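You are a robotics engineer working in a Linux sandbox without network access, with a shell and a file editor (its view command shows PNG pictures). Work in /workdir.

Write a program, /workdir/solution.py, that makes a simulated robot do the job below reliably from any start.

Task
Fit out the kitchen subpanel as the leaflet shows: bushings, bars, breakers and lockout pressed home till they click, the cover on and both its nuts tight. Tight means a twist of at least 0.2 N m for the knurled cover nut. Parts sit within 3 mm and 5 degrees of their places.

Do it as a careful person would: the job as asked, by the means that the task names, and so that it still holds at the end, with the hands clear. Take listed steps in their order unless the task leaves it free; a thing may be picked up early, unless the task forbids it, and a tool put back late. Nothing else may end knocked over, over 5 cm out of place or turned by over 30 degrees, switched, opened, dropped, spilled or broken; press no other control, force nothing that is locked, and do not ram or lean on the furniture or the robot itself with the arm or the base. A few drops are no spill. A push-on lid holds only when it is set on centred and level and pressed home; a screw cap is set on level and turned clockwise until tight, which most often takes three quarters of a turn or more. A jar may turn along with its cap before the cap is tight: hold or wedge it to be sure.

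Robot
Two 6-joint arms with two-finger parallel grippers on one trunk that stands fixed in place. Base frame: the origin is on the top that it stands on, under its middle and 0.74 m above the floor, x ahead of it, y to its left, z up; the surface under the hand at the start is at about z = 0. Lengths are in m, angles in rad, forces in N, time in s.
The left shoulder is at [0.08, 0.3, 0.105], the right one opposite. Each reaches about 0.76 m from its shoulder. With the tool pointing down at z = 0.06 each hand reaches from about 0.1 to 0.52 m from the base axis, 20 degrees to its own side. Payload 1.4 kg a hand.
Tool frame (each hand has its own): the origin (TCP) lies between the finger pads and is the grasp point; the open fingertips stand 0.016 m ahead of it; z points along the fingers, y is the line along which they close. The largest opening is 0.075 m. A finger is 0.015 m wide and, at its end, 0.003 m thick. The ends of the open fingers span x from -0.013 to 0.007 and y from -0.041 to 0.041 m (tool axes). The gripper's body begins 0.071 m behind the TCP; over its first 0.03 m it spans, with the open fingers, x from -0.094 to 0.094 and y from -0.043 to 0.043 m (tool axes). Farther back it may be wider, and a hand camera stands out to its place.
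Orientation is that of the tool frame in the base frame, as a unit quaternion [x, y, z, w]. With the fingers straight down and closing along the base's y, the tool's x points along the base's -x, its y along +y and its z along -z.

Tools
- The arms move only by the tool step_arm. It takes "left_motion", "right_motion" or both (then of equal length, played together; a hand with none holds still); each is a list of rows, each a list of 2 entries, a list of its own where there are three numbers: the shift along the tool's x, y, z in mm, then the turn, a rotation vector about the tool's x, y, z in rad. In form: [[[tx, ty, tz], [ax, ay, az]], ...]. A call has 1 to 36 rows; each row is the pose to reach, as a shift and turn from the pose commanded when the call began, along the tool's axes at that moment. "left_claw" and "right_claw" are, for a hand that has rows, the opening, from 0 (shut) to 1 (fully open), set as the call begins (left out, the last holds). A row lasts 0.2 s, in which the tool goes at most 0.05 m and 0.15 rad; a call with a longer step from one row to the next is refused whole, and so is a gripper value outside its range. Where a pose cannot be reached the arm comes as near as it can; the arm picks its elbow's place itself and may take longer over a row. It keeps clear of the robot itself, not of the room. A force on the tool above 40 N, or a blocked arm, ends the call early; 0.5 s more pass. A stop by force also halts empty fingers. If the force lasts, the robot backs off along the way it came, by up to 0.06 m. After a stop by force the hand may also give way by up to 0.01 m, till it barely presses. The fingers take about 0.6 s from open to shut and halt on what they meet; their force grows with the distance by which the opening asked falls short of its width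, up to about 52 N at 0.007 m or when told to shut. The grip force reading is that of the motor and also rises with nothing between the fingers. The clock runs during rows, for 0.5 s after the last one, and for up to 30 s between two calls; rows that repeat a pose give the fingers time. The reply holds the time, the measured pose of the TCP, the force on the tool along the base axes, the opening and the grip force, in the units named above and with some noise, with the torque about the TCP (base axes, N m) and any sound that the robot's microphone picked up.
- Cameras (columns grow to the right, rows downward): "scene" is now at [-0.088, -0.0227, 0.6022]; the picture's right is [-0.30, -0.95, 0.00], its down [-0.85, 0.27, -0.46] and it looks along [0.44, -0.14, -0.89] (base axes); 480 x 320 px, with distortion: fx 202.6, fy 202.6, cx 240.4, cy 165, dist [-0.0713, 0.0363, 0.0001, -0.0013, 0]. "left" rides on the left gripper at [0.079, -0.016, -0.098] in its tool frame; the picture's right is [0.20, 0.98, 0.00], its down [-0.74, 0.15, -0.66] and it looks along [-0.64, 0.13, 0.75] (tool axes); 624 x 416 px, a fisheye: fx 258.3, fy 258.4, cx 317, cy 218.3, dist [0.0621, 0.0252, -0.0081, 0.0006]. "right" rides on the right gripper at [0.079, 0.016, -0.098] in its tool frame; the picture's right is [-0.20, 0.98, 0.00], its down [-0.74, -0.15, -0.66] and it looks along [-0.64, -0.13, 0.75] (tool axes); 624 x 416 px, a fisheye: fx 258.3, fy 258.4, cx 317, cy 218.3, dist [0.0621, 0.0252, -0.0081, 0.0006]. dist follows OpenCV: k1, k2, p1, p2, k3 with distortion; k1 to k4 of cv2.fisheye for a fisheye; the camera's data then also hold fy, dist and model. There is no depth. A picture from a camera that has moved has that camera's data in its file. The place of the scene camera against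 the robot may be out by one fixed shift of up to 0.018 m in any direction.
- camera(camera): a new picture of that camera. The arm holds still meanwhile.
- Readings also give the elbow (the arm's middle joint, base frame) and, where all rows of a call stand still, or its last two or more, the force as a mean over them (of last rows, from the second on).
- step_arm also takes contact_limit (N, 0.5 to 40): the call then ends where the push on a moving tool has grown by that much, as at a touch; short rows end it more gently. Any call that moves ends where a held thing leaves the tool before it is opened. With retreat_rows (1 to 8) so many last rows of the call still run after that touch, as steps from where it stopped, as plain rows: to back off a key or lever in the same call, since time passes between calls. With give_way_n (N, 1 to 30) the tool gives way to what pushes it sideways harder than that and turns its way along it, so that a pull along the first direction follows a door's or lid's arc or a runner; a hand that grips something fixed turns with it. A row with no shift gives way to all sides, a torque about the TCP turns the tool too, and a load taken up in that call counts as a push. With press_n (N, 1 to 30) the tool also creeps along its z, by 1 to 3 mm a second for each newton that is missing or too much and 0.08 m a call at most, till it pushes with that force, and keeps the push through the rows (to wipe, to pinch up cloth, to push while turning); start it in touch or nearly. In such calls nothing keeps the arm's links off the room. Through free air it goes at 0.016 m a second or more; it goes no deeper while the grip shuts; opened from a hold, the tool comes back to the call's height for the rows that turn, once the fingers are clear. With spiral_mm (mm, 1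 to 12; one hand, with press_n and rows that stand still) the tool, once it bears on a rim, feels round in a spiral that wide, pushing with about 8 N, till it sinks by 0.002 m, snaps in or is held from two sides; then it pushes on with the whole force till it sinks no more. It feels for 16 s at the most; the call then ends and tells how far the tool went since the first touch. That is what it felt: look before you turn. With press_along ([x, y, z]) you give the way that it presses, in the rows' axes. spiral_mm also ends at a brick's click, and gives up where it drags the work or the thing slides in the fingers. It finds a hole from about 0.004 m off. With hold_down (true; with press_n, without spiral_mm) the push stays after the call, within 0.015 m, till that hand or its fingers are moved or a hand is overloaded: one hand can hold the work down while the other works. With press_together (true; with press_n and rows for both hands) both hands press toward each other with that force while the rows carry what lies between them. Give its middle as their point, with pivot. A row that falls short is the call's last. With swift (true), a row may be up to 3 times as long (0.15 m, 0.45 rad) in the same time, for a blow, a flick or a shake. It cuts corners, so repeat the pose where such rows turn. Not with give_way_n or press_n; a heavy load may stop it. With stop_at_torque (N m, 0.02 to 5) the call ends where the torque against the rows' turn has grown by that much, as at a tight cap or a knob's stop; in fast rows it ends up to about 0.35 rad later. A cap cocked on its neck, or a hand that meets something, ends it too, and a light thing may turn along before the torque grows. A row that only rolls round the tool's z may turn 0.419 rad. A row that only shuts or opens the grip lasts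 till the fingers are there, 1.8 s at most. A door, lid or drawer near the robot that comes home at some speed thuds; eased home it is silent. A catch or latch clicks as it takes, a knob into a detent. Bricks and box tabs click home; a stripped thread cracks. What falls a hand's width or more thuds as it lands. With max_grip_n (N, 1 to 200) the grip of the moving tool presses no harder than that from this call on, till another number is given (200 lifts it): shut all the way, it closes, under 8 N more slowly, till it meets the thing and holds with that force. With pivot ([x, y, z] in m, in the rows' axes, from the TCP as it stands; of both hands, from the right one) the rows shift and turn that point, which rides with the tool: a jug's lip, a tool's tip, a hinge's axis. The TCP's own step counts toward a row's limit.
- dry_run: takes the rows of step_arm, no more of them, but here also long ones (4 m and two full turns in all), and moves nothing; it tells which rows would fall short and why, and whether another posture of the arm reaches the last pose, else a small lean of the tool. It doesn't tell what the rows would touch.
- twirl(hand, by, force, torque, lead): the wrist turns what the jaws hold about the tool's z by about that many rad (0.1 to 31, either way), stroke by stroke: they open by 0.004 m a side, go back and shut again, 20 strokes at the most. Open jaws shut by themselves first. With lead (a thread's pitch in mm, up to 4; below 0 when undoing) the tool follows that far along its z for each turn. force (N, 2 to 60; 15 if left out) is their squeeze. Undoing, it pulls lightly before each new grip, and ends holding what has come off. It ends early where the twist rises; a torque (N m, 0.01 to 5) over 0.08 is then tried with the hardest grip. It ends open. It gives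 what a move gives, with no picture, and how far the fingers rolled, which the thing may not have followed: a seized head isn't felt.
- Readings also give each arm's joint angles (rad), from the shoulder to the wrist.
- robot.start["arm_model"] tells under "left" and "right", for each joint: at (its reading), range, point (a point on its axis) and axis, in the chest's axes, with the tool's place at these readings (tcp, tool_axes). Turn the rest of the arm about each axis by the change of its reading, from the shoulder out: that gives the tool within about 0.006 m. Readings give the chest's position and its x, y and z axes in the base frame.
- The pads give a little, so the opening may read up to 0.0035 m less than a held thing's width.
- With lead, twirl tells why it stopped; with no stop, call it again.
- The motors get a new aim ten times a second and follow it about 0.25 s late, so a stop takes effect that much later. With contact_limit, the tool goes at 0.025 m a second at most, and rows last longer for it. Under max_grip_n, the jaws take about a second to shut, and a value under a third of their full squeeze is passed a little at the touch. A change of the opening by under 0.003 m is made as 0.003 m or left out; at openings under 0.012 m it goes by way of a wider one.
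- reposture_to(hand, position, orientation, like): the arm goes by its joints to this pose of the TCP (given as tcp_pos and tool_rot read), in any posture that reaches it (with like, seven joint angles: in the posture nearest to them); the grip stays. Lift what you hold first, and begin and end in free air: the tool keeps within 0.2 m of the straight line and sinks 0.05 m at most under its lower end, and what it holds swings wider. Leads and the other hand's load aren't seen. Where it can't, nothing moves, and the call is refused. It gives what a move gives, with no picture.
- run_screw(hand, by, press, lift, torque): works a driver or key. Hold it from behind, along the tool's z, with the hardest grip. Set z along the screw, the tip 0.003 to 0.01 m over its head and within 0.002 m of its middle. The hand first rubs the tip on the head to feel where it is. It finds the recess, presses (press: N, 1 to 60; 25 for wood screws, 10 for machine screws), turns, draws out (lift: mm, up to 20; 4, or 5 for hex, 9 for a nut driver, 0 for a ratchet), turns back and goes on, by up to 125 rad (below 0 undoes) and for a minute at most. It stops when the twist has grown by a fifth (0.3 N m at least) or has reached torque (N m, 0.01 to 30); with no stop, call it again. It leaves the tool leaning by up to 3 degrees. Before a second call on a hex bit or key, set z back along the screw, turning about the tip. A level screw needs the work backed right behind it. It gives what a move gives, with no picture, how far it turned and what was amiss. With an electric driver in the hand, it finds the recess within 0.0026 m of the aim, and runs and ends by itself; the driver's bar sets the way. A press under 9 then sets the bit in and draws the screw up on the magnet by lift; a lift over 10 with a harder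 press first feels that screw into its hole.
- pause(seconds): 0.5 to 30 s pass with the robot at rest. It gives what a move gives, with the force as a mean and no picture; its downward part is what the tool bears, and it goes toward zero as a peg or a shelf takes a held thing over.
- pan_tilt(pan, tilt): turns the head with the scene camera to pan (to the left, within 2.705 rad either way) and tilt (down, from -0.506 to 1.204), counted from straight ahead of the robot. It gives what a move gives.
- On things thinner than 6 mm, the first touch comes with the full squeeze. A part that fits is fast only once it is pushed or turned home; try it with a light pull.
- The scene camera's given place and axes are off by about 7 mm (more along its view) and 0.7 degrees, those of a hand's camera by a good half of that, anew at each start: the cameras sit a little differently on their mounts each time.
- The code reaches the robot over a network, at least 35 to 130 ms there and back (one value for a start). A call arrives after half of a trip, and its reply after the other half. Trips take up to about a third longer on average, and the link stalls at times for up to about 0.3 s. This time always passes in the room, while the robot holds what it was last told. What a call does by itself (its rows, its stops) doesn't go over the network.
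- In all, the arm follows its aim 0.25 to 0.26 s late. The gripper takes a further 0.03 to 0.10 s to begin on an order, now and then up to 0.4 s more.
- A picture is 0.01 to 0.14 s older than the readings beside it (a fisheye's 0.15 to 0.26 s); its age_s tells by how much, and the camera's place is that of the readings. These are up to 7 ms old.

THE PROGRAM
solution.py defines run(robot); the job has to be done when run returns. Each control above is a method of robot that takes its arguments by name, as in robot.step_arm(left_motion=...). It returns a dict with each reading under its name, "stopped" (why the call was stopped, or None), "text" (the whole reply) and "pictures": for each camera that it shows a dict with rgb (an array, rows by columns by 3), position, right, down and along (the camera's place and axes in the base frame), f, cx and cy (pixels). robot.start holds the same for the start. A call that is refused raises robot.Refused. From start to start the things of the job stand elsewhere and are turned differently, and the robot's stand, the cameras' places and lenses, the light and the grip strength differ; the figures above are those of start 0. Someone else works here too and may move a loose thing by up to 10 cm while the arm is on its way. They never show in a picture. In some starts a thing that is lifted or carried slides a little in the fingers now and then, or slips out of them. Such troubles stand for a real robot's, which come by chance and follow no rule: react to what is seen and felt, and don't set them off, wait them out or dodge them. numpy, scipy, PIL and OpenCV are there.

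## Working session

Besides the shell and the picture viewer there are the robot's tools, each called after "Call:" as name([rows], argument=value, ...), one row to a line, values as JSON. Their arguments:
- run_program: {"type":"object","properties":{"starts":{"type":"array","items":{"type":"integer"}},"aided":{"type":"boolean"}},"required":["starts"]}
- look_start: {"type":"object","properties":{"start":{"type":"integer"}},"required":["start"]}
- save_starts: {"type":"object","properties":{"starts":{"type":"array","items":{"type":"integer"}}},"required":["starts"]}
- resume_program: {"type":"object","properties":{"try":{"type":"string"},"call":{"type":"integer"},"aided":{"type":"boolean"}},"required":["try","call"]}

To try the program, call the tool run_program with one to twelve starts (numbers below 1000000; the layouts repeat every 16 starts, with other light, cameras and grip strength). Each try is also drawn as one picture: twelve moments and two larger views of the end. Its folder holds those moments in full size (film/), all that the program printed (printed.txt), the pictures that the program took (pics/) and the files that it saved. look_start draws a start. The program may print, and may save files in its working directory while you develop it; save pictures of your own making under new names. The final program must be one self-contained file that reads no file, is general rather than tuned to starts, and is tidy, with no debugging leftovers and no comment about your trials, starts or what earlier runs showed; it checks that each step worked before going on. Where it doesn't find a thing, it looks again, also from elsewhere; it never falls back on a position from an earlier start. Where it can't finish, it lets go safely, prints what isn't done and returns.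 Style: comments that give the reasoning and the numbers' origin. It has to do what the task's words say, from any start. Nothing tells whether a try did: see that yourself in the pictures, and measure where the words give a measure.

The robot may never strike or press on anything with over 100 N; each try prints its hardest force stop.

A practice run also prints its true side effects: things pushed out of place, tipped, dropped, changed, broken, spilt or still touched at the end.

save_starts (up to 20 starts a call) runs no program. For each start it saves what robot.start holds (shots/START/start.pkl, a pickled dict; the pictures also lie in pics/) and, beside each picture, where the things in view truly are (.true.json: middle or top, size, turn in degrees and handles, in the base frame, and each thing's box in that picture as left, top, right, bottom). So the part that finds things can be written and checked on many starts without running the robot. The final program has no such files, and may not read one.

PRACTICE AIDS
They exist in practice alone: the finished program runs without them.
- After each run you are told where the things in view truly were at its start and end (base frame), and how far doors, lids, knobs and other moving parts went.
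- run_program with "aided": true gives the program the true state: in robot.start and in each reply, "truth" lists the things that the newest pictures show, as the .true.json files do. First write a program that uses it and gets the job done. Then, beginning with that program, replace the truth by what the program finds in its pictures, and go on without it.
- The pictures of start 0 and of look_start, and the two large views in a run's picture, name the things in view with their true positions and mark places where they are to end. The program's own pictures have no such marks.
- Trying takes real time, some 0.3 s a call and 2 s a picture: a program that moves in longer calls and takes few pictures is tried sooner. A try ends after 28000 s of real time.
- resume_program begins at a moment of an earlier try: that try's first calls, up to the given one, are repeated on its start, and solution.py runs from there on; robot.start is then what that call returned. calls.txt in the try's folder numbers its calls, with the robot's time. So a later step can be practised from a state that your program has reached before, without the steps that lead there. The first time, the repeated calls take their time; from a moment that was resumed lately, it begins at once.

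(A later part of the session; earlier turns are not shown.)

```bash
cd /workdir && cat src/f_route.py src/g_grasp.py src/h_world.py
```

```text
# ----------------------------------------------------------------------------
# Ways through the air.
# ----------------------------------------------------------------------------

SLACK = 0.06         # planned postures keep this far from the joints' limits, for calibration to use up
CRUISE = 90 * MM     # above the studs and every loose part, wherever someone may have put it
MARGIN = 10 * MM     # kept from everything on the way
TIPS = UP * TIP      # between the fingertips, in tool axes


def lowest(spheres):
    return (spheres[:, 2] - spheres[:, 3]).min()


def lifted(arm, q, hand, height):
    """Joint angles with all of the hand above `height`: straight up while the wrist allows it,
    then by the shoulder, which lets the tool lean outward."""
    for _ in range(80):
        missing = height - lowest(placed(arm.calibration.tool(q), hand))
        if missing < 0.5 * MM:
            break
        up = arm.solve(raised(arm.calibration.tool(q), min(missing, 0.01)))
        q = up if arm.chain.slack(up) > min(2 * SLACK, arm.chain.slack(q)) else q + (0, 0.02, 0, 0, 0, 0)
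    return q


def tucked(arm, q):
    """The hand drawn in toward the arm's base, with the same swing and roll."""
    out = np.array([math.cos(q[0]), math.sin(q[0])])
    inward = arm.chain.solve(pose(np.r_[arm.chain.base[:2] + 0.2 * out, 0.16], hand_down(q[0])))
    return np.r_[q[0], inward[1:5], q[5]]


def room(arm, q, hand, things, enough=0.03):
    """How far the arm stays from the things and the bench."""
    spheres = arm.spheres(q, hand)
    return min(clearance(spheres, things, enough), lowest(spheres))


def route(arm, goal, things, hand=None):
    """Waypoints to the joint angles `goal`, as low and direct as is clear, or None."""
    hand, start = arm.hand(held=arm.held) if hand is None else hand, arm.q
    ends = [(arm.calibration.tool(q)[:3, 3], room(arm, q, hand, things) - 1.5 * MM) for q in (start, goal)]

    def clear(a, b):
        travel = np.abs(b - a) @ (0.5, 0.5, 0.4, 0.25, 0.2, 0.13)  # each joint's longest lever
        for q in np.linspace(a, b, 2 + int(travel / 0.015)):
            here = arm.calibration.tool(q)[:3, 3]  # near an end that is itself tight, less room will do
            needed = min([MARGIN] + [least + 0.1 * norm(here - end) for end, least in ends])
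            if arm.chain.slack(q) < 0.01 or room(arm, q, hand, things, needed + MM) < needed:
                return False
        return True

    def ways():
        if norm((ends[0][0] - ends[1][0])[:2]) < 0.03:
            yield [start, goal]
        for height in CRUISE + np.array([0, 0.025, 0.06, 0.11]):
            up, down = lifted(arm, start, hand, height), lifted(arm, goal, hand, height)
            middle = (up + down) / 2
            sags = lowest(placed(arm.calibration.tool(middle), hand)) < height - 0.008
            yield [start, up] + [lifted(arm, middle, hand, height)] * int(sags) + [down, goal]
            inward = [lifted(arm, tucked(arm, q), hand, height) for q in (up, down)]
            for via in (inward[:1], inward[1:], inward):
                yield [start, up] + via + [down, goal]

    for way in ways():
        way = [start] + [b for a, b in zip(way, way[1:]) if np.abs(b - a).max() > 1e-4]
        if all(clear(a, b) for a, b in zip(way, way[1:])):
            return way[1:] or [goal]
    return None


def outward(arm, point):
    """The level direction from the arm's base to a point."""
    return unit((point - arm.chain.base)[:2])


def vantage(arm, point, yaw, distance, things, lean=0.0, side=0.0):
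    """Joint angles from which the hand's camera, facing `yaw`, has the point in the free part
    of its picture, just before the fingertips; None if there are none."""
    camera, out, hand = arm.calibration.camera()[:3, 3], outward(arm, point), arm.hand(held=arm.held)
    sight = camera + distance * unit(np.array([0.03, 0, 0]) - camera)
    for more in np.arange(lean, 1.2, 0.1):
        R = hand_down(yaw, more * out + side * out[::-1] * (-1, 1))
        q = arm.solve(pose(point - R @ sight, R))
        if arm.chain.slack(q) > SLACK and lowest(arm.spheres(q, hand)) > CRUISE - 0.008 \
                and room(arm, q, hand, things) > 0.025:
            return q
    return None


def above(arm, T, height, pivot=TIPS):
    """Joint angles with the tool that much above T.  The wrist can't hold it upright high up or
    far out, so it is leaned outward about `pivot` (tool axes) as far as need be."""
    point = apply(T, pivot) + UP * height
    out = outward(arm, point)
    for lean in np.arange(0, 1, 0.015):
        R = rot(lean * np.array([out[1], -out[0], 0])) @ T[:3, :3]
        q = arm.solve(pose(point - R @ pivot, R))
        if arm.chain.slack(q) > SLACK / 2:
            return q
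    return None


def climb(arm, T, start, end, pivot=TIPS, pace=0.5):
    """Rows that take the pivot straight up or down, from one height above T to another."""
    ends = [above(arm, T, height, pivot) for height in (start, end)]
    if ends[0] is None or ends[1] is None:
        raise Trouble("the way up or down is out of reach")
    rows = max(abs(end - start) / arm.ROW_SHIFT / pace, 2 * abs((ends[1] - ends[0])[1:4].sum()) / arm.ROW_TURN)
    return [above(arm, T, start + f * (end - start), pivot) + arm.bias for f in ramp(rows)]


# ----------------------------------------------------------------------------
# The job, and how each part can be held.
# ----------------------------------------------------------------------------

# A part's place in the box, and the heights above it at which the hand stops to look and correct:
# the last is 4 to 5 mm over the first thing that the part can touch.
Step = namedtuple("Step", "kind seat stops")


def step(kind, x, y, z, *stops):
    return Step(kind, flat(x * MM, y * MM, 0, z * MM), [stop * MM for stop in stops])


# The leaflet's pictures 2 to 9, in their order.  Breakers go from left to right, screws to the front.
STEPS = [step("bushing", x, y, FLOOR - 10.5, 16) for x, y in HOLES]
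STEPS += [step(kind, x, y, 17, 14) for kind, (x, y) in HOLDERS.items()]
STEPS += [step("main", RAIL_X, 3 * PITCH, RAIL_FLOOR, 50, 16)]
STEPS += [step(kind, RAIL_X, (1.5 - k) * PITCH, RAIL_FLOOR, 62, 16)
          for k, kind in enumerate(("yellow", "blue", "white", "yellow", "yellow", "blue"))]
STEPS += [step("cover", 0, 0, RIM, 34, 18)]
STEPS += [step("nut", x, y, RIM + 3, 16) for x, y in STUDS]
STEPS += [step("lockout", RAIL_X - 10, 3 * PITCH, RAIL_FLOOR + 56, 17)]

# Where along the part's x the pads bear and between which heights (mm), its width there, the ways
# the hand may face (degrees against the part), a cost that ranks the grips, how far each open finger
# stands off (mm), and whether the fingertips first come to rest on the part at the lower height.
Grip = namedtuple("Grip", "x low top width yaws cost play rests", defaults=(0.0, 8.0, False))
ACROSS_Y, ACROSS_X, ANY_WAY = (0, 180), (90, -90), range(-180, 180, 15)
# Seated breakers are 3 mm apart, too little for a finger, so they go in by the handle.  The tips then
# rest on the top, which carries the push.
NARROW_BREAKER = [Grip(-9, 56, 67, 11.4, ACROSS_Y, 0, 3.5, True), Grip(0, 44, 56, 46, ACROSS_X, 0.6), Grip(0, 44, 56, 24.8, ACROSS_Y, 0.6)]
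BAR = [Grip(0, 15, 21.6, 10.4, ACROSS_X)]
GRIPS = dict(bushing=[Grip(0, 15, 21.3, 29, ANY_WAY)], nut=[Grip(0, 5, 13.7, 25.8, ANY_WAY)],
             neutral=BAR, ground=BAR, yellow=NARROW_BREAKER, blue=NARROW_BREAKER, white=NARROW_BREAKER,
             main=[Grip(0, 44, 56, 52.6, ACROSS_Y), Grip(-9, 56, 67, 39, ACROSS_Y, 0.2, 3.5, True), Grip(0, 44, 56, 46, ACROSS_X, 0.3)],
             cover=[Grip(-13.1, 10, 30, 13.2, ACROSS_X)],
             lockout=[Grip(0, 8, 20, 16, ACROSS_X), Grip(0, 8, 20, 46.8, ACROSS_Y, 0.2)])
# To press a part home from above, the fingertips stand on its top in the same way.
PRESSES = dict(bushing=Grip(0, 21.3, 23, 19, ANY_WAY), main=Grip(4, 56, 58, 30, (0,)), lockout=Grip(0, 20, 22, 22, ACROSS_Y),
               **dict.fromkeys(("neutral", "ground"), Grip(0, 21.6, 23.6, 30, ACROSS_Y)),
               **dict.fromkeys(("yellow", "blue", "white"), Grip(0, 56, 58, 17, ACROSS_Y)))
PAD = FINGER_PIECES[0][FINGER_PIECES[0][:, 1] == 0] + (0, 0, TIP - FINGER[0, 0])
RELEASE = 3.0  # mm from each finger to the part after letting go

# hold: the tool in the part's axes once it is gripped; reach: the same while the part still stands.
Grasp = namedtuple("Grasp", "grip hold reach cost")


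def grasp_of(grip, yaw, lean, side):
    """Leaning about the line of closing lasts till the part is set down.  Leaning sideways
    lasts only till the pads shut and turn the part square to them."""
    R = hand_down(0, (lean, 0))
    pad = PAD @ R.T
    pad[:, 2] += grip.low * MM - pad[:, 2].min()
    bearing = pad[pad[:, 2] <= grip.top * MM].mean(0)
    tool = pose((-bearing[0], 0, grip.low * MM - (PAD @ R.T)[:, 2].min()), R)
    middle = pose(UP * bearing[2])
    tipped = raised(middle @ pose(R=rot((side, 0, 0))) @ inv(middle), 0.4 * abs(side) * grip.width * MM)
    facing = flat(grip.x * MM, 0, yaw)
    return Grasp(grip, facing @ tool, facing @ tipped @ tool, grip.cost + abs(lean) + 3 * abs(side))


GRASPS = {kind: sorted((grasp_of(grip, yaw * DEG, lean, side) for grip in grips for yaw in grip.yaws
                        for lean in (0, 0.1, 0.2, 0.3, 0.4, 0.5, 0.6, 0.7, 0.78, -0.15, -0.3, -0.45)
                        for side in ((0,) if grip.yaws is ANY_WAY or grip.rests else (0, 0.1, -0.1, 0.2, -0.2, 0.3, -0.3))),
                       key=lambda grasp: grasp.cost) for kind, grips in GRIPS.items()}


def opening_for(grip, play):
    return min((grip.width + 2 * play) * MM, FULL_OPENING)


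def awkwardness(arm, T, opening, things, spare=0.0, margin=1.0):
    """A cost for having the hand at T and `spare` above it; infinite if it doesn't reach or fit.
    A plan keeps the full margins, so that there is a part of them left when it is carried out."""
    q = arm.solve(T)
    if min(arm.chain.slack(q), arm.slack(raised(T, spare))) < SLACK * max(margin, 0.55):
        return np.inf
    spheres = arm.spheres(q, arm.hand(opening))
    gap = min(clearance(spheres, things, 8 * MM), lowest(spheres[spheres[:, 3] > 0]))
    if gap < 1.5 * MM * margin:
        return np.inf
    sight = np.c_[np.linspace(TIPS, arm.calibration.camera()[:3, 3], 24)[3:], np.full(21, 4 * MM)]
    return 0.5 * (1 - gap / (8 * MM)) + 0.1 * abs(q[5]) + 0.4 * (clearance(placed(T, sight), things, MM) < 0)


def same_places(kind, T):
    """The poses that a part may have at the place T."""
    period = MARKS[kind].period or 15
    return [T @ flat(0, 0, yaw * DEG) for yaw in range(0, 360, period)]


def best_place(arm, kind, hold, grip, places, things, spare, margin=1.0):
    """The handiest of the places for a part held that way: a cost and the place."""
    return min(((awkwardness(arm, T @ hold, opening_for(grip, RELEASE), things, spare, margin), T) for T in places),
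               key=lambda option: option[0])


def best_grasp(arm, part, others, then, under=np.inf):
    """The cheapest grasp of a part, or None.  `then` tells the cost of what is to follow it."""
    best = None
    for grasp in GRASPS[part.kind]:
        if grasp.cost > under:
            break
        cost = grasp.cost + awkwardness(arm, part.T @ grasp.reach, opening_for(grasp.grip, grasp.grip.play), others, 6 * MM)
        if cost < under and (cost := cost + then(grasp)) < under:
            best, under = grasp._replace(cost=cost), cost
    return best


# ----------------------------------------------------------------------------
# What is known about the bench.
# ----------------------------------------------------------------------------

NEAR = 0.42  # beyond this distance from a hand's camera a part is too few pixels to trust


def upright(T):
    return flat(T[0, 3], T[1, 3], yaw_of(T), T[2, 3])


class World:
    def __init__(self, arms):
        self.robot_parts = [Thing("mast", np.eye(4))] + [Thing("pedestal", pose(arm.chain.base)) for arm in arms]
        self.box = self.leaflet = None
        self.fitted, self.loose = [], []  # the steps done, and the parts that stand about

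    def fixed(self):
        return [thing for thing in (self.box, self.leaflet) if thing] + self.robot_parts

    def things(self, but=None):
        return self.fixed() + [part for part in self.loose if part is not but]

    def of_kind(self, kind):
        return [part for part in self.loose if part.kind == kind]

    def add_to_box(self, done):
        """From now on the part counts as a piece of the box."""
        self.fitted.append(done)
        solids = [s._replace(lo=s.lo + step.seat[:3, 3], hi=s.hi + step.seat[:3, 3])
                  for step in self.fitted for s in SHAPES[step.kind].solids]
        self.box = Thing("box", self.box.T, Shape(box_solids() + solids, 4 * MM))

    def missing(self, held=()):
        """The kinds of which fewer are known than the job still needs."""
        kinds = [step.kind for step in STEPS if not any(step is done for done in self.fitted)]
        # The gaudy kinds first: once known, they can't be taken for pale or dark ones.
        order = ("yellow", "blue", "bushing", "lockout", "ground", "cover", "white", "main", "neutral", "nut")
        return [kind for kind in order if len(self.of_kind(kind)) + held.count(kind) < kinds.count(kind)]

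    def first_sight_of_box(self, view, turns):
        """The best fit of the box in a view whose camera may be centimetres and degrees off."""
        finder, best = Finder(view), Fit(None, None, 0.0, 0)
        guesses = [g for patch in finder.patches("box", [], 3) for g in finder.poses_at("box", patch, [], turns)]
        mark = pose(np.array(MARKS["box"].middle) * MM)
        for _, T in sorted(guesses, key=lambda guess: -guess[0])[:3]:
            if not view.lens.fisheye:
                fits = [view.fit(Thing("box", T), [], spread_of(15, 2, 0.7, 5), (4, 3, 2, 2))]
            else:
                starts = [T @ mark @ pose(R=rot(np.array(tilt) * DEG)) @ inv(mark)
                          for tilt in ((0, 0, 0), (4, 0, 0), (-4, 0, 0), (0, 4, 0), (0, -4, 0))]
                fits = (view.fit(Thing("box", S), [], spread_of(20, 15, 5, 5), (16, 16, 12, 8, 5, 3, 2, 2)) for S in starts)
            for fit in fits:
                if fit.count > 150 and fit.share > best.share:
                    best = fit
                if best.share > 0.62:
                    return best
        return best if best.share > 0.5 else None

    def see_box(self, arm, view, held=()):
        """Where the box seems to be in this view, which also goes into the arm's calibration."""
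        for reaches in ((8, 5, 3, 2, 2), (20, 14, 10, 6, 4, 2, 2)):
            fit = view.fit(self.box, self.things()[1:] + list(held), spread_of(6, 6, 1.5, 1.5), reaches)
            dev_print("    box", round(fit.share, 2), fit.count, (twist_to(self.box.T, fit.T) * TW).round(1))  #DEV
            if fit.share > 0.5 and fit.count > 100:
                arm.calibration.note_box(arm.q, view, fit)
                return fit.T
        return None

    @staticmethod
    def note(part, finder, others):
        finder.face(part, others)
        part.T, part.seen_in = upright(part.T), finder.view

    def update(self, view, held=()):
        """Refits the loose parts in view, forgets those that are gone and seeks those not known."""
        finder, eye, held = Finder(view), view.place[:3, 3], list(held)
        if self.leaflet:
            fit = view.fit(self.leaflet, self.things()[:1] + self.loose, spread_of(8, 2, 0.3, 2), (8, 5, 3, 2))
            if fit.share > 0.5 and fit.count > 30 and norm(self.leaflet.middle - eye) < NEAR:
                self.leaflet.T = upright(fit.T)
        for part in sorted(self.loose, key=lambda part: norm(part.middle - eye)):
            distance, others = norm(part.middle - eye), self.things(part) + held
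            if distance > NEAR or len(view.outline(part, others)[0]) < 40:
                continue
            mark, fit = finder.refind(part, others)
            dev_print("    see", part.kind, round(mark, 2), round(fit.share, 2), fit.count, round(distance, 2), (twist_to(part.T, fit.T) * TW).round(1)) if mark < 0.5 else 0  #DEV
            if mark > 0.5:
                part.T = fit.T
                self.note(part, finder, others)
            elif mark < 0.35 and (fit is None or fit.share < 0.55):
                self.loose.remove(part)
        for kind in self.missing([thing.kind for thing in held]):
            for part in finder.search(kind, self.things() + held, NEAR):
                if kind in self.missing([thing.kind for thing in held]):
                    self.note(part, finder, self.things() + held)
                    self.loose.append(part)
                    dev_print("    new", kind, part.T[:3, 3].round(3), round(yaw_of(part.T) / DEG))  #DEV
```

```bash
cd /workdir && cat src/i_job.py src/j_job.py
```

```text
# ----------------------------------------------------------------------------
# Getting to know the place.
# ----------------------------------------------------------------------------

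# Views of the box that exercise every joint: the point looked at (mm, box axes), the way the
# camera faces (degrees), its distance (m), and the hand's lean outward and sideways.
CALIBRATION_VIEWS = dict(
    right=[(-10, 0, 0, 0.27, 0, 0), (-10, 0, 85, 0.25, 0, 0), (0, 0, 30, 0.26, 0.5, 0.25), (-30, -30, -45, 0.22, 0, 0)],
    left=[(0, 30, -60, 0.28, 0, 0), (0, 30, -110, 0.26, 0, 0), (0, 40, -10, 0.26, 0, 0), (-20, 20, -55, 0.3, 0.6, 0.2)])
PARKED_SWING = dict(right=-60 * DEG, left=40 * DEG)  # out of the other arm's way and of the scene camera's
CELLS = np.c_[grid(*(np.arange(a + 0.02, b, 0.02) for a, b in BENCH.T))]
CELLS = np.c_[CELLS, np.full(len(CELLS), 0.01)]


class Explorer:
    def __init__(self, robot):
        self.robot = robot
        self.right, self.left = self.arms = Arm(robot, "right"), Arm(robot, "left")
        self.world = World(self.arms)
        self.out = None  # the arm that is at work; the other one is parked

    def obstacles(self, arm, but=None):
        other = self.left if arm is self.right else self.right
        return self.world.things(but) + [Thing("parked arm", flat(*other.chain.base[:2], PARKED_SWING[other.side]))]

    def parked(self, arm):
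        return tucked(arm, np.r_[PARKED_SWING[arm.side], np.zeros(5)])

    def go(self, arm, goal, opening=None, but=None):
        """Through the air to the joint angles `goal`."""
        if self.out not in (None, arm):
            self.go(self.out, self.parked(self.out))
        self.out = arm
        hand = arm.hand(max(arm.opening, opening or 0), arm.held)
        way = None if goal is None else route(arm, goal, self.obstacles(arm, but), hand)
        if way is None:
            raise Trouble(f"no clear way for the {arm.side} arm")
        arm.follow(way, opening, 0.6 if arm.held else 1.0)

    def scene_view(self, pan, tilt):
        self.robot.pan_tilt(pan=pan, tilt=tilt)
        pic = self.robot.camera(camera="scene")["pictures"]["scene"]
        return View(pic, camera_place(pic))

    def find_box(self):
        """The box and the leaflet, roughly, from the head.  Returns the view that showed them."""
        pic = self.robot.start["pictures"]["scene"]
        others = (self.scene_view(pan, tilt) for tilt in (1.1, 0.85) for pan in (-0.5, 0.0, 0.5))
        for view in itertools.chain([View(pic, camera_place(pic))], others):
            fit = self.world.first_sight_of_box(view, np.arange(-42, 43, 6) * DEG)
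            if fit:
                self.world.box = Thing("box", flat(*fit.T[:2, 3], yaw_of(fit.T)))
                self.world.leaflet = Thing("leaflet", Finder(view).leaflet(self.world.box)[1])
                return view
        raise Trouble("the box isn't to be seen")

    def calibrate(self, arm):
        world, calibration = self.world, arm.calibration
        view, fit = arm.find_fingers(arm.view_of(self.robot.start["pictures"][arm.side]))
        dev_print(arm.side, "fingers", fit.share)  #DEV
        if fit.share > 0.6:
            calibration.note_fingers(view, fit)
            calibration.refit(world.box.T)
        views = CALIBRATION_VIEWS[arm.side]
        for k, (x, y, yaw, distance, lean, side) in enumerate(views * 2):
            if k >= len(views) and len(calibration.sightings) >= 3:
                return
            point, distance = apply(world.box.T, (x * MM, y * MM, 0.02)), distance + 0.02 * (k >= len(views))
            goal = vantage(arm, point, yaw_of(world.box.T) + yaw * DEG, distance, self.obstacles(arm), lean, side)
            if goal is None:
                continue
            self.go(arm, goal)
            view = arm.look()
            if not calibration.sightings or world.see_box(arm, view) is None:
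                fit = world.first_sight_of_box(view, yaw_of(world.box.T) + np.arange(-12, 13, 3) * DEG)
                dev_print("    first sight", fit and (round(fit.share, 2), twist_to(world.box.T, fit.T) * TW))  #DEV
                if fit:
                    calibration.note_box(arm.q, view, fit)
            calibration.refit(world.box.T)
        if len(calibration.sightings) < 2:
            raise Trouble(f"the {arm.side} hand's camera doesn't find the box")

    def get_ready(self):
        world = self.world
        scene = self.find_box()
        dev_tag("cal")  #DEV
        self.out = self.left
        self.calibrate(self.right)
        # The arm tells better than the head where the box is, so all that the head saw moves along.
        shift = self.right.calibration.values[10:13] * (1, 1, 0)
        self.right.calibration.values[10:13] -= shift
        world.box.T, world.leaflet.T, scene.place = (shifted(T, -shift) for T in (world.box.T, world.leaflet.T, scene.place))
        self.calibrate(self.left)
        # The hands look first where the head sees something that is neither wood nor known.
        interest, shown = np.full(len(CELLS), 0.3), scene.shows(CELLS)
        uv = scene.pixel(CELLS[shown])
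        wood = cv2.erode(Finder(scene).likeness("wood"), np.ones((5, 5)))[tuple(uv.round().astype(int).T[::-1])]
        interest[shown] = np.where(scene.trace(world.fixed(), uv).thing < 0, 1.03 - np.clip(2 * wood, 0, 1), 0.1)
        self.survey(interest, world.missing, 16)

    def stations(self, arm):
        """Places to look at the bench from, each with the cells that it shows well."""
        pic = self.robot.start["pictures"][arm.side]
        for swing, radius, turn in itertools.product(np.arange(-80, 61, 14) * DEG, (0.17, 0.3, 0.43, 0.56), (0, -0.8, 0.8)):
            point = arm.chain.base + (radius * math.cos(swing), radius * math.sin(swing), 0.02)
            q = vantage(arm, point, swing + turn, 0.26, self.obstacles(arm)) if on_bench(point[:2]) else None
            if q is not None:
                view = arm.view_of(pic, q)
                shown = view.shows(CELLS) & (np.linalg.norm(CELLS - view.place[:3, 3], axis=1) < 0.34)
                shown[shown] = view.trace(self.world.fixed(), view.pixel(CELLS[shown])).thing < 0
                yield arm, q, shown

    def survey(self, interest, wanted, most):
        """Looks from wherever most of the interesting cells show, till nothing is wanted any more."""
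        dev_tag("survey")  #DEV
        stations = [station for arm in self.arms if not arm.held for station in self.stations(arm)]
        for _ in range(most):
            if not wanted() or not stations:
                return
            gains = [interest[shown].sum() / (1 + 0.3 * abs(q[0] - arm.q[0]) + 0.3 * abs(q[5]) + 1.5 * (arm is not self.out))
                     for arm, q, shown in stations]
            arm, q, shown = stations.pop(int(np.argmax(gains)))
            try:
                self.go(arm, q, FULL_OPENING)
            except Trouble:
                continue
            self.world.update(arm.look())
            interest[shown] *= 0.2
            dev_print("survey", arm.side, q.round(2), "missing", self.world.missing())  #DEV


# ----------------------------------------------------------------------------
# Taking and setting down.
# ----------------------------------------------------------------------------

PADS = pose(UP * 12 * MM)  # where the pads bear on a part, in tool axes
SLIP = np.r_[np.array([1.5, 0.4, 3]) * MM, np.array([0.7, 4, 0.7]) * DEG]  # sigmas of a slip, about PADS


def holds(arm, grip):
    return -4.5 < arm.opening / MM - grip.width < 4.0  # the pads give by up to 3.5 mm


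class Handler(Explorer):
    def pick(self, arm, part, then):
        """Looks from high up and again from just above, since the part may have been moved, and grips it."""
        dev_tag("pick")  #DEV
        grasp = height = None
        for _ in range(6):
            before = part.T
            if grasp is None:
                grasp, height = best_grasp(arm, part, self.obstacles(arm, part), then), None
                if grasp is None:
                    raise Trouble(f"the {part.kind} can't be gripped where it is")
            grip, T = grasp.grip, part.T @ grasp.reach
            opening, high = opening_for(grip, grip.play), CRUISE - grip.low * MM
            low = high if high < 55 * MM else (grip.top - grip.low + 14) * MM
            if height is None:
                self.go(arm, above(arm, T, high), max(opening, 45 * MM))  # wide enough to see between the fingers
                height = high
            else:
                arm.free_move(climb(arm, T, height, low))
                height = low
            view = arm.look()
            self.world.update(view)
            if part.seen_in is not view:
                raise Trouble(f"the {part.kind} isn't where it was")
            if not MARKS[part.kind].period:
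                part.T = flat(*part.T[:2, 3], yaw_of(before), part.T[2, 3])
            shift = twist_to(before, part.T)
            dev_print("  pick", arm.side, part.kind, round(height / MM), (shift * TW).round(1), "z", round(part.T[2, 3] / MM, 1), "cost", round(grasp.cost, 2), "lean", round(np.arccos(-grasp.hold[2, 2]), 2), round(norm(twist_to(grasp.hold, grasp.reach)[3:]), 2))  #DEV
            if norm(shift[:3]) > 15 * MM or abs(shift[5]) > 10 * DEG \
                    or awkwardness(arm, part.T @ grasp.reach, opening, self.obstacles(arm, part), margin=0.5) == np.inf:
                grasp = None
            elif height == low:
                break
        else:
            raise Trouble(f"the {part.kind} doesn't stay put")
        T, start = part.T @ grasp.reach, (grip.top - grip.low + 5) * MM
        arm.free_move(climb(arm, T, height, start), opening, rest=0)
        arm.settle(arm.calibration.tool(above(arm, T, start)), TIPS, 1.0 * MM)
        end = 5 * MM if grip.rests else 0.0
        arm.free_move(climb(arm, T, start, end, pace=0.3), rest=0)
        arm.settle(raised(T, end), TIPS, 0.8 * MM)
        if grip.rests:
            arm.press(2, 2.0)
        dev_print("  at grasp", (arm.T[:3, 3] - T[:3, 3]).round(4) * 1000, arm.force)  #DEV
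        arm.grip(0.0, 5)
        dev_print("  gripped", round(arm.opening / MM, 1), grip.width, (arm.T[:3, 3] - T[:3, 3]).round(4) * 1000, arm.force)  #DEV
        if not holds(arm, grip):
            self.back_off(arm, opening)
            raise Trouble(f"the fingers missed the {part.kind}")
        self.world.loose.remove(part)
        arm.held, arm.grasp = Thing(part.kind, inv(grasp.hold)), grasp
        self.note_hold(arm)

    def note_hold(self, arm):
        """Keeps how the part looks in the fingers while it still stands where it was seen."""
        view, pads, part = arm.look(), arm.T @ PADS, arm.held.at(arm.T @ arm.held.T)
        spread = np.abs(np.kron(np.eye(2), arm.held.T[:3, :3].T)) @ spread_of(1, 0.6, 0.5, 0.7)
        fit = view.fit(part, self.world.things(), spread, (4, 3, 2, 2))
        dev_print("    hold", round(fit.share, 2), fit.count, (twist_to(pads, fit.T @ inv(part.T) @ pads) * TW).round(1))  #DEV
        if fit.share > 0.6 and fit.count >= 25:
            part.T = fit.T
        P, *looks = view.edges_on(part, self.world.things())
        arm.held.T, arm.as_gripped = inv(arm.T) @ part.T, (inv(pads) @ part.T, [apply(inv(pads) @ part.T, P)] + looks)

    def see_held(self, arm, view):
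        """Measures how far the part has slid along the pads or turned between them since it was gripped."""
        if not holds(arm, arm.grasp.grip):
            raise Trouble(f"the {arm.held.kind} has slipped out")
        (first, edges), pads = arm.as_gripped, arm.T @ PADS

        def outline(T):
            shown = view.shows(apply(T, edges[0]))
            return [column[shown] for column in edges]

        fit = view.adjust(arm.T @ arm.held.T @ inv(first), SLIP, outline, (2, 2))
        wide = max((view.adjust(moved(pads, np.array(guess) * SLIP), SLIP, outline, (10, 6, 4, 2, 2))
                    for guess in ((0, 0, 0, 0, 0, 0), (0, 0, 2, 0, 0, 0), (0, 0, 0, 0, 2, 0), (0, 0, 0, 0, -2, 0))), key=lambda f: f.share)
        dev_print("    held", fit.count, *(f"{f.share:.2f} {(twist_to(pads, f.T) * TW)[[0, 2, 4]].round(1)}" for f in (fit, wide)), round(arm.opening / MM, 1))  #DEV
        fit = wide if wide.share > fit.share + 0.05 else fit
        if fit.share < 0.4:
            raise Trouble(f"the {arm.held.kind} isn't seen in the fingers")
        # Under a pixel is the measure's own scatter.
        motion = np.linalg.norm(view.pixel(apply(fit.T, edges[0])) - view.pixel(apply(pads, edges[0])), axis=1).mean()
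        arm.held.T = inv(arm.T) @ (fit.T if motion > 1.0 else pads) @ first
        if motion > 1.0: dev_print("    SLID", round(motion, 1))  #DEV

    def back_off(self, arm, opening):
        """Lets go and rises straight up."""
        arm.held = None
        arm.grip(opening, 5)
        arm.free_move(climb(arm, arm.T, 0, max(25 * MM, CRUISE + 5 * MM - apply(arm.T, TIPS)[2])))

    def free_spots(self, kind, near):
        """Poses on the bench, nearest to a point first, with a finger's room all round the part."""
        shape, things = SHAPES[kind], self.world.things()
        outline = np.c_[grid(*(np.linspace(-h, h, 2 + int(h / 0.008)) for h in shape.half[:2]))]
        spots = CELLS[on_bench(CELLS[:, :2] + 0.06) & on_bench(CELLS[:, :2] - 0.06)]
        for x, y, _ in sorted(spots, key=lambda spot: norm(spot[:2] - near[:2])):
            for yaw in np.array([0, -30, 30, -60, 60, 90] if MARKS[kind].period else [0]) * DEG:
                T = flat(x, y, yaw)
                skirt = np.c_[outline, np.full((len(outline), 2), 0.012)]
                if clearance(placed(T, skirt), things) > 0.016:
                    yield T

    def set_down(self, arm, then):
        """Sets the held part on the bench where the right hand can take it easily."""
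        dev_tag("set down")  #DEV
        kind, grasp, best = arm.held.kind, arm.grasp, (np.inf, None)
        between = (self.world.box.T[:3, 3] + arm.chain.base) / 2
        for T in itertools.islice(self.free_spots(kind, between), 400):
            cost, place = best_place(arm, kind, inv(arm.held.T), grasp.grip, same_places(kind, T), self.obstacles(arm), 15 * MM)
            if cost < best[0] and (again := best_grasp(self.right, Thing(kind, place), self.obstacles(self.right), then, best[0] - cost)):
                best = (cost + again.cost, place)
            if best[0] < 0.45:
                break
        if best[1] is None:
            raise Trouble(f"there is no room to set the {kind} down")
        place, foot = best[1], arm.held.T[:3, 3]
        T = place @ inv(arm.held.T)
        dev_print("  set down at", place[:3, 3], round(yaw_of(place) / DEG), round(best[0], 2))  #DEV
        self.go(arm, above(arm, T, CRUISE - 0.015, foot))
        view = arm.look()
        self.see_held(arm, view)
        self.world.update(view, [arm.held.at(arm.T @ arm.held.T)])
        T = place @ inv(arm.held.T)
        arm.free_move(climb(arm, T, CRUISE - 0.015, 10 * MM, foot))
        arm.press(3, 3.6)
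        dev_print("  down", (twist_to(place, arm.T @ arm.held.T) * TW).round(1), arm.force)  #DEV
        part = Thing(kind, upright(arm.T @ arm.held.T))
        part.facing = 1.0
        self.world.loose.append(part)
        self.back_off(arm, opening_for(grasp.grip, 6))
        return part


# ----------------------------------------------------------------------------
# Doing the job.
# ----------------------------------------------------------------------------

FERRY_COST = 0.5  # setting a part down and taking it again is as bad as a grasp that leans by this much


class Job(Handler):
    def cost_of_fitting(self, step):
        """For the right hand: a function from a grasp to the cost of fitting the part with it."""
        known, places = {}, same_places(step.kind, self.world.box.T @ step.seat)

        def cost(grasp):
            hold = grasp.hold if MARKS[step.kind].period else flat(0, 0, -yaw_of(grasp.hold @ pose(R=hand_down(0)))) @ grasp.hold
            key = (grasp.grip, tuple(hold.round(4).ravel()))
            if key not in known:
                too_slanted = step.kind == "nut" and hold[2, 2] > -0.999  # it is turned about the tool's z
                known[key] = np.inf if too_slanted else best_place(
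                    self.right, step.kind, hold, grasp.grip, places, self.obstacles(self.right), step.stops[-1])[0]
            return known[key]
        return cost

    def fetch(self, step):
        """Gets a part for this step into the right hand, by way of a nearer spot if need be."""
        world, then = self.world, self.cost_of_fitting(step)
        if not world.of_kind(step.kind):
            self.survey(np.ones(len(CELLS)), lambda: not world.of_kind(step.kind), 10)
        ways = [(self.right, then), (self.right, lambda grasp: FERRY_COST + 0.3), (self.left, lambda grasp: FERRY_COST + 0.3)]
        plans = [(grasp.cost, part, arm, after) for part in world.of_kind(step.kind) for arm, after in ways
                 if (grasp := best_grasp(arm, part, self.obstacles(arm, part), after))]
        if not plans:
            raise Trouble(f"no {step.kind} is within reach")
        _, part, arm, after = min(plans, key=lambda plan: plan[0])
        self.pick(arm, part, after)
        if after is not then:
            self.pick(self.right, self.set_down(arm, then), then)

    def align(self, step):
        """Brings the held part to just above its seat.  One picture shows both it and the box, so
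        what is left of the calibration's error drops out.  Returns where the seat seems to be."""
        arm, world = self.right, self.world
        dev_tag("align")  #DEV
        places = same_places(step.kind, world.box.T @ step.seat)
        cost, seat = best_place(arm, step.kind, inv(arm.held.T), arm.grasp.grip, places, self.obstacles(arm), step.stops[-1], 0.3)
        if cost == np.inf:
            raise Trouble(f"the {step.kind} can't be fitted as it is held")
        in_box, height = inv(world.box.T) @ seat, step.stops[0]
        self.go(arm, above(arm, seat @ inv(arm.held.T), height, arm.held.T[:3, 3]))
        for stop in step.stops:
            if stop != height:
                arm.free_move(climb(arm, seat @ inv(arm.held.T), height, stop, arm.held.T[:3, 3], 0.3))
                height = stop
            for _ in range(3):
                view = arm.look()
                self.see_held(arm, view)
                box = world.see_box(arm, view, [arm.held.at(arm.T @ arm.held.T)])
                if box is None:
                    raise Trouble("the box isn't seen")
                seat, foot = box @ in_box, arm.held.T[:3, 3]
                off = twist_to(raised(seat, stop), arm.T @ arm.held.T)
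                dev_print("  align", step.kind, round(stop / MM), (off * TW).round(1))  #DEV
                arm.settle(arm.calibration.tool(above(arm, seat @ inv(arm.held.T), stop, foot)), foot, 0.5 * MM)
                if norm(off[:2]) < (2.5 if stop == step.stops[-1] else 5) * MM:
                    break
        return seat

    def press_till_it_snaps(self, arm, seat):
        """Pushes ever harder.  The controller's push ends at 30 N and a catch may need 45 N, so the
        last of it comes from aiming deeper, which the robot's own force stop bounds."""
        heard, down = arm.snaps, -seat[:3, 2]
        for force in (14, 21, 30):
            if arm.snaps == heard:
                arm.press(force, 1.4, down)
                dev_print("  press", force, ((arm.T[:3, 3] - seat[:3, 3]) * 1000).round(1), arm.force, round(arm.opening / MM, 1))  #DEV
        for _ in range(3):
            if arm.snaps == heard:
                stopped = arm.nudge(2 * MM * down)
                dev_print("  nudge", ((arm.T[:3, 3] - seat[:3, 3]) * 1000).round(1), arm.force)  #DEV
                if stopped:
                    break
        arm.press(3, 1.2, down)
        return arm.snaps > heard

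    def lower_into(self, step, seat):
        """Lowers the part till it bears on something; on a rim, it feels round for the way in."""
        arm, down = self.right, -seat[:3, 2]
        dev_tag("press")  #DEV
        arm.press(5, 3.0, down)
        off = twist_to(seat, arm.T @ arm.held.T)
        dev_print("  lowered", (off * TW).round(1), arm.force)  #DEV
        if off[2] > 5.5 * MM and step.kind != "nut":
            arm.look()  #DEV
            arm.press(10, 1.0, down, spiral_mm=4.5)
            off = twist_to(seat, arm.T @ arm.held.T)
            dev_print("  spiral", (off * TW).round(1), arm.force)  #DEV
        return off[2] < 5.5 * MM

    def see_seated(self, step):
        """How far from its seat the part is seen, as a twist, or None; and where the seat seems to be."""
        dev_tag("check")  #DEV
        world, view = self.world, self.right.look()
        box = world.see_box(self.right, view, [Thing(step.kind, world.box.T @ step.seat)])
        if box is None:
            raise Trouble("the box isn't seen")
        seat = box @ step.seat
        fit = view.fit(Thing(step.kind, seat), [world.box.at(box)], spread_of(3, 4, 2, 3), (8, 5, 3, 2))
        dev_print("  check", round(fit.share, 2), fit.count, (twist_to(seat, fit.T) * TW).round(1))  #DEV
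        return twist_to(seat, fit.T) if fit.share > 0.5 else None, seat

    def press_from_above(self, step, seat):
        """With the fingertips on its top the part is free to find its own way down."""
        arm, grip = self.right, PRESSES[step.kind]
        dev_tag("press top")  #DEV
        options = [(lean + awkwardness(arm, T, opening_for(grip, 0), self.obstacles(arm), 12 * MM), T) for yaw in grip.yaws
                   for lean in (0, 0.15, 0.3) for T in [seat @ grasp_of(grip, yaw * DEG, lean, 0).hold]]
        cost, T = min(options, key=lambda option: option[0])
        if cost == np.inf:
            raise Trouble(f"the fingers don't get at the {step.kind}'s top")
        self.go(arm, above(arm, T, 25 * MM), opening_for(grip, 0))
        arm.free_move(climb(arm, T, 25 * MM, 9 * MM, pace=0.3), rest=0)
        arm.settle(raised(T, 9 * MM), TIPS)
        arm.press(5, 2.0)
        dev_print("  on top", (arm.T[:3, 3] - T[:3, 3]).round(4) * 1000, arm.force)  #DEV
        snapped = self.press_till_it_snaps(arm, seat)
        self.back_off(arm, 45 * MM)
        return snapped

    def tighten(self):
        arm = self.right
        for _ in range(3):
            told = arm.twirl(by=20, force=20, torque=0.35, lead=1.0)
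            dev_print("  twirl", arm.T[:3, 3], arm.q)  #DEV
            arm.look()  #DEV
            if "tight" in told or "twist" in told:
                break

    def fit_part(self, step):
        arm = self.right
        self.fetch(step)
        heard, seat = arm.snaps, self.align(step)
        inside = self.lower_into(step, seat)
        if step.kind == "nut":
            arm.look()  #DEV
            self.tighten()
        elif not inside:
            raise Trouble(f"the {step.kind} doesn't go in")
        elif step.kind in PRESSES and arm.snaps == heard:
            self.press_till_it_snaps(arm, seat)
        self.back_off(arm, opening_for(arm.grasp.grip, RELEASE))
        _, seat = self.see_seated(step)
        if step.kind in PRESSES and arm.snaps == heard:
            self.press_from_above(step, seat)
            self.see_seated(step)
        dev_print("  DONE", step.kind, "snaps", arm.snaps - heard)  #DEV
        self.world.add_to_box(step)
        arm.calibration.refit(self.world.box.T)

    def recover(self, step):
        """After a trouble: gets the hand up and empty."""
        arm = self.out
        dev_tag("recover")  #DEV
        arm.look()  #DEV
        if arm.held and not holds(arm, arm.grasp.grip):
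            arm.held = None
        if not arm.held:
            self.back_off(arm, arm.opening + 4 * MM)
            self.world.update(arm.look())
            return
        arm.free_move(climb(arm, arm.T, 0, max(10 * MM, CRUISE - 0.02 - (arm.T @ arm.held.T)[2, 3])))
        self.set_down(arm, self.cost_of_fitting(step))
```

```bash
cd /workdir && sed -n '465,490p' runs/010_start7/calls.txt | cut -c1-220; grep -n "===== 14" -A28 runs/010_start7/dev.txt | cut -c1-330; cat dev/lib.py dev/sum.sh dev/show.py
```

```text
465 743.8 s camera
466 745.8 s step_arm
467 745.9 s camera
468 746.9 s step_arm
469 747.7 s step_arm
470 748.8 s step_arm
471 750.6 s step_arm
472 750.6 s camera
473 755.2 s step_arm
474 755.2 s camera
475 756.2 s step_arm
476 757.0 s step_arm
477 757.7 s step_arm
478 758.5 s step_arm
479 762.0 s step_arm
480 762.1 s camera
481 789.1 s twirl
482 789.1 s camera
483 820.7 s twirl
484 820.7 s camera
485 822.8 s twirl
486 822.8 s camera
487 824.7 s step_arm
306:[697s p114 m330] ===== 14 nut cpu 50
307-[708s p115 m332]   pick left nut 85 [ 2.4  5.3 -2.7  0.   0.   0. ] z -2.7 cost 1.3 lean 0.5 0.0
308-[710s p116 m333]   pick left nut 23 [0.3 0.8 3.5 0.  0.  0. ] z 0.9 cost 1.3 lean 0.5 0.0
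309-[715s p116 m338]   at grasp [ 0.   0.2 -0.4] [-4.3  1.3 -1.7]
310-[716s p116 m339]   gripped 23.0 25.8 [ 1.5 -0.4  2.1] [ 5.9 -3.3  3.1]
311-[716s p117 m339]     hold 0.08 56 [ 0.4 -0.4 -0.1 -0.1  0.   0. ]
312-[716s p117 m339]   set down at [0.2  0.04 0.  ] -30 0.16
313-[724s p118 m340]     held 409 0.73 [-0.1 -0.1 -0.4] 0.72 [-0.1 -0.  -0.4] 23.0
314-[730s p118 m342]   down [-1.5  1.5 -4.1 -0.2  0.5 -0.2] [-0.7 -0.6  4.4]
315-[744s p119 m346]   pick right nut 85 [-5.6  6.8  3.1  0.   0.   0. ] z -1.1 cost 0.16 lean 0.0 0.0
316-[746s p120 m347]     see ground 0.24 0.6 171 0.15 [-5.8  3.7 -4.3 -0.1  2.2 -0.3]
317-[746s p120 m347]   pick right nut 23 [-1.5 -0.5  1.4  0.   0.   0. ] z 0.3 cost 0.16 lean 0.0 0.0
318-[749s p120 m350]   at grasp [-0.2  0.2  0.6] [0.1 0.9 1.4]
319-[751s p120 m351]   gripped 23.0 25.8 [-1.3  0.5  0.4] [-1.4 -3.2  1.6]
320-[751s p121 m351]     hold 0.71 52 [ 0.1 -0.6 -0.7  0.  -0.3 -0. ]
321-[755s p122 m352]     held 406 0.81 [-0.3  0.3 -0.1] 0.82 [-0.5  0.6 -0.2] 23.0
322-[755s p122 m352]     box 0.71 523 [ 0.7  0.6  0.9  0.4 -0.1 -0.4]
323-[755s p122 m352]   align nut 16 [-0.5 -1.6 -0.  -0.3 -0.3  0.9]
324-[762s p122 m357]   lowered [-0.6  1.   2.1  0.5  0.4 -0.3] [-0.1  1.2  6.2]
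325-[789s p123 m358]   note right the arm has no room for the strokes ['fingers rolled: 1.798', 'strokes: 5', 'stopped: the arm has no room for the strokes']
326-[789s p123 m358]   twirl [ 0.294 -0.088  0.088] [ 0.625  1.456 -1.615  0.172 -0.028 -2.054]
327-[821s p124 m359]   note right the grip shut on nothing ['fingers rolled: 0.035', 'strokes: 2', 'stopped: the grip shut on nothing']
328-[821s p124 m359]   twirl [ 0.295 -0.1    0.083] [ 0.602  1.474 -1.652  0.182 -0.044 -2.053]
329-[823s p125 m360]   note right the jaws are shut, and hold nothing ['fingers rolled: 0.0', 'strokes: 0', 'stopped: the jaws are shut, and hold nothing']
330-[823s p125 m360]   twirl [ 0.294 -0.101  0.083] [ 0.599  1.477 -1.654  0.18  -0.045 -2.054]
331-[825s p126 m361] Traceback (most recent call last):
332-  File "solution.py", line 1874, in run
333-    try: job.fit_part(stp); break
334-         ~~~~~~~~~~~~^^^^^
import os,sys,pickle,json,glob,time
os.environ['OMP_NUM_THREADS']='1'; os.environ['OPENBLAS_NUM_THREADS']='1'
for _f in sorted(glob.glob('/workdir/src/*.py')): exec(compile(open(_f).read(),_f,'exec'))
np.set_printoptions(suppress=True,linewidth=190,precision=3)
TW=np.array([1000]*3+[1/DEG]*3)
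NAME={'subpanel cover':'cover','cable bushing':'bushing','white neutral bar':'neutral','green ground bar':'ground','wide main breaker':'main','yellow topped breaker':'yellow','blue topped breaker':'blue','white topped breaker':'white','knurled cover nut':'nut'}
def start(s): return pickle.load(open(f'/workdir/shots/{s}/start.pkl','rb'))
def truth(s):
    th={}
    for c in ('scene','left','right'):
        for t in json.load(open(f'/workdir/shots/{s%16}/pics/000_{c}.true.json'))['things']:
            if t['name'] in NAME: th[(NAME[t['name']],tuple(t['centre']))]=t['yaw']+90
    return [Thing(k[0],flat(k[1][0],k[1][1],v*DEG)) for k,v in th.items()]
def draw(view,things,sc=2,gamma=0.75,pts=()):
    im=cv2.resize(view.rgb[...,::-1],None,fx=sc,fy=sc,interpolation=cv2.INTER_CUBIC); im=np.clip((np.maximum(im,0)/255.)**gamma*270,0,255).astype(np.uint8)
    for t in things:
        P=view.outline(t,[o for o in things if o is not t])[0]
        for u in view.pixel(apply(t.T,P)): cv2.circle(im,tuple(((u+0.5)*sc-0.5).round().astype(int)),1 if sc>3 else 0,(255,0,255),-1)
    for u in pts: cv2.circle(im,tuple(((u+0.5)*sc-0.5).round().astype(int)),1 if sc>3 else 0,(0,255,255),-1)
    return np.ascontiguousarray(im[::-1,::-1] if view.lens.fisheye else im)
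def tile(ims,cols,out='/workdir/tmp/a.png',names=None):
    ims=[np.ascontiguousarray(i) for i in ims]
    for i,n in zip(ims,names or []): cv2.putText(i,str(n),(4,14),0,0.5,(0,255,255),1)
    h=max(i.shape[0] for i in ims); w=max(i.shape[1] for i in ims)
    ims=[cv2.copyMakeBorder(i,0,h-i.shape[0],0,w-i.shape[1],0) for i in ims]
    while len(ims)%cols: ims.append(np.zeros_like(ims[0]))
    cv2.imwrite(out,np.vstack([np.hstack(ims[i:i+cols]) for i in range(0,len(ims),cols)]))
class FakeRobot:
    def __init__(self,st): self.start=st
def dev_picture(*a): pass
def dev_print(*a): print(*a)
def dev_tag(*a): pass
def dev_move(*a): pass
def load(run):
    d=glob.glob(f'/workdir/runs/{run}')[0]
    return pickle.load(open(d+'/log.pkl','rb')),pickle.load(open(d+'/mov.pkl','rb')),pickle.load(open(d+'/start.pkl','rb'))
def view_from(arms,e,cal=None):
    a=arms[e['side']]; a.q=e['q']; a.opening=e['w']; a.calibration.values=e['cal'] if cal is None else cal
    return a.view_of(e['pic'])
def labelled():
    for e in pickle.load(open('/workdir/tmp/set.pkl','rb')):
        v=View(e['pic'],e['place']); v.free=e['free']
        loose=[]
        for k,T,sh in e['loose']:
            t=Thing(k,T); t.sh=sh; loose.append(t)
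        yield e,v,[Thing(k,T) for k,T in e['fixed']],loose
def dev_candidate(*a): pass
def world_of(run,i):
    """the World at picture i: fitted steps are read from dev.txt"""
    import re
    log,mov,st=load(run); arms={k:Arm(FakeRobot(st),k) for k in ('left','right')}; return log,arms,fitted_at(run)
def fitted_at(run):
    import re
    out=[]; k=None
    for l in open(glob.glob(f'/workdir/runs/{run}')[0]+'/dev.txt'):
        if '=====' in l: k=int(l.split('=====')[1].split()[0])
        if 'DONE' in l: out.append((int(re.search(r' p(\d+)',l).group(1)),k))
    return out
def box_at(log,arms,fitted,i):
    w=World(list(arms.values())); w.box=Thing('box',log[i]['things'][0][1])
    for p,k in fitted:
        if p<=i: w.add_to_box(STEPS[k])
    return w
def residual_picture(v,t,others,sc=3,gamma=0.6,reach=3):
    im=draw(v,[],sc,gamma)[::-1,::-1].copy(); P,N,step,w=v.outline(t,others); uv=v.pixel(apply(t.T,P)); off,cl=v.find_edges(uv,N,step,reach)
    for u,n,o,c in zip(uv,N,off,cl):
        p=tuple(((u+0.5)*sc-0.5).round().astype(int)); good=c>0.25 and abs(o)<0.9
        cv2.circle(im,p,1 if sc<5 else 2,(0,255,0) if good else (255,0,255) if c>0.25 else (0,0,255),-1)
        if c>0.25 and not good: cv2.line(im,p,tuple(((u+o*n+0.5)*sc-0.5).round().astype(int)),(255,255,0),1)
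    return im[::-1,::-1].copy()
_BOXES={}
def box_shape(fitted):
    key=tuple(fitted)
    if key not in _BOXES:
        w=World([]); w.box=Thing('box',np.eye(4))
        for k in fitted: w.add_to_box(STEPS[k])
        _BOXES[key]=w.box.shape
    return _BOXES[key]
def set2():
    for e in pickle.load(open('/workdir/tmp/set2.pkl','rb')):
        v=View(e['pic'],e['place']); v.free=e['free']
        yield e,v,Thing('box',e['box'],box_shape(e['fitted'])),[Thing(*t) for t in e['things']],[Thing(*t) for t in e['held']]
#!/bin/bash
# sum.sh run... : the noteworthy lines
for r in "$@"; do echo "## $r"; grep -E "TROUBLE|SLID|note|spiral|twirl|Trace|Error|nudge|on top|set down|down \[|DONE|=====|LOST|drag" /workdir/runs/$r/dev.txt | grep -v "heard: snap'\]$" | sed -e 's/; the commanded pose is now the measured one//g' | awk '/=====/{h=$5" "$6; next} /DONE/{if($NF==1||$6=="cover"){printf "."; next}} {if(h){printf "\n<%s>\n",h; h=""} print substr($0,1,170)}'; echo; done
import sys,cv2,numpy as np,pickle
# show.py log out cols scale crop(x0,y0,x1,y1 in upright picture) idx...
log=pickle.load(open(sys.argv[1],'rb')); out=sys.argv[2]; cols=int(sys.argv[3]); sc=float(sys.argv[4]); x0,y0,x1,y1=map(int,sys.argv[5].split(','))
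ims=[]
for i in map(int,sys.argv[6:]):
    e=log[i]; im=e['pic']['rgb'][...,::-1]
    if e['pic']['model']=='fisheye': im=im[::-1,::-1]
    im=cv2.resize(im[y0:y1,x0:x1],None,fx=sc,fy=sc,interpolation=cv2.INTER_CUBIC if sc>1 else cv2.INTER_AREA)
    cv2.putText(im,f"{i} {e['name']}",(4,14),0,0.5,(0,255,255),1); ims.append(im)
h=max(i.shape[0] for i in ims); w=max(i.shape[1] for i in ims)
ims=[cv2.copyMakeBorder(i,0,h-i.shape[0],0,w-i.shape[1],0) for i in ims]
while len(ims)%cols: ims.append(np.zeros_like(ims[0]))
cv2.imwrite(out,np.vstack([np.hstack(ims[i:i+cols]) for i in range(0,len(ims),cols)]))
```

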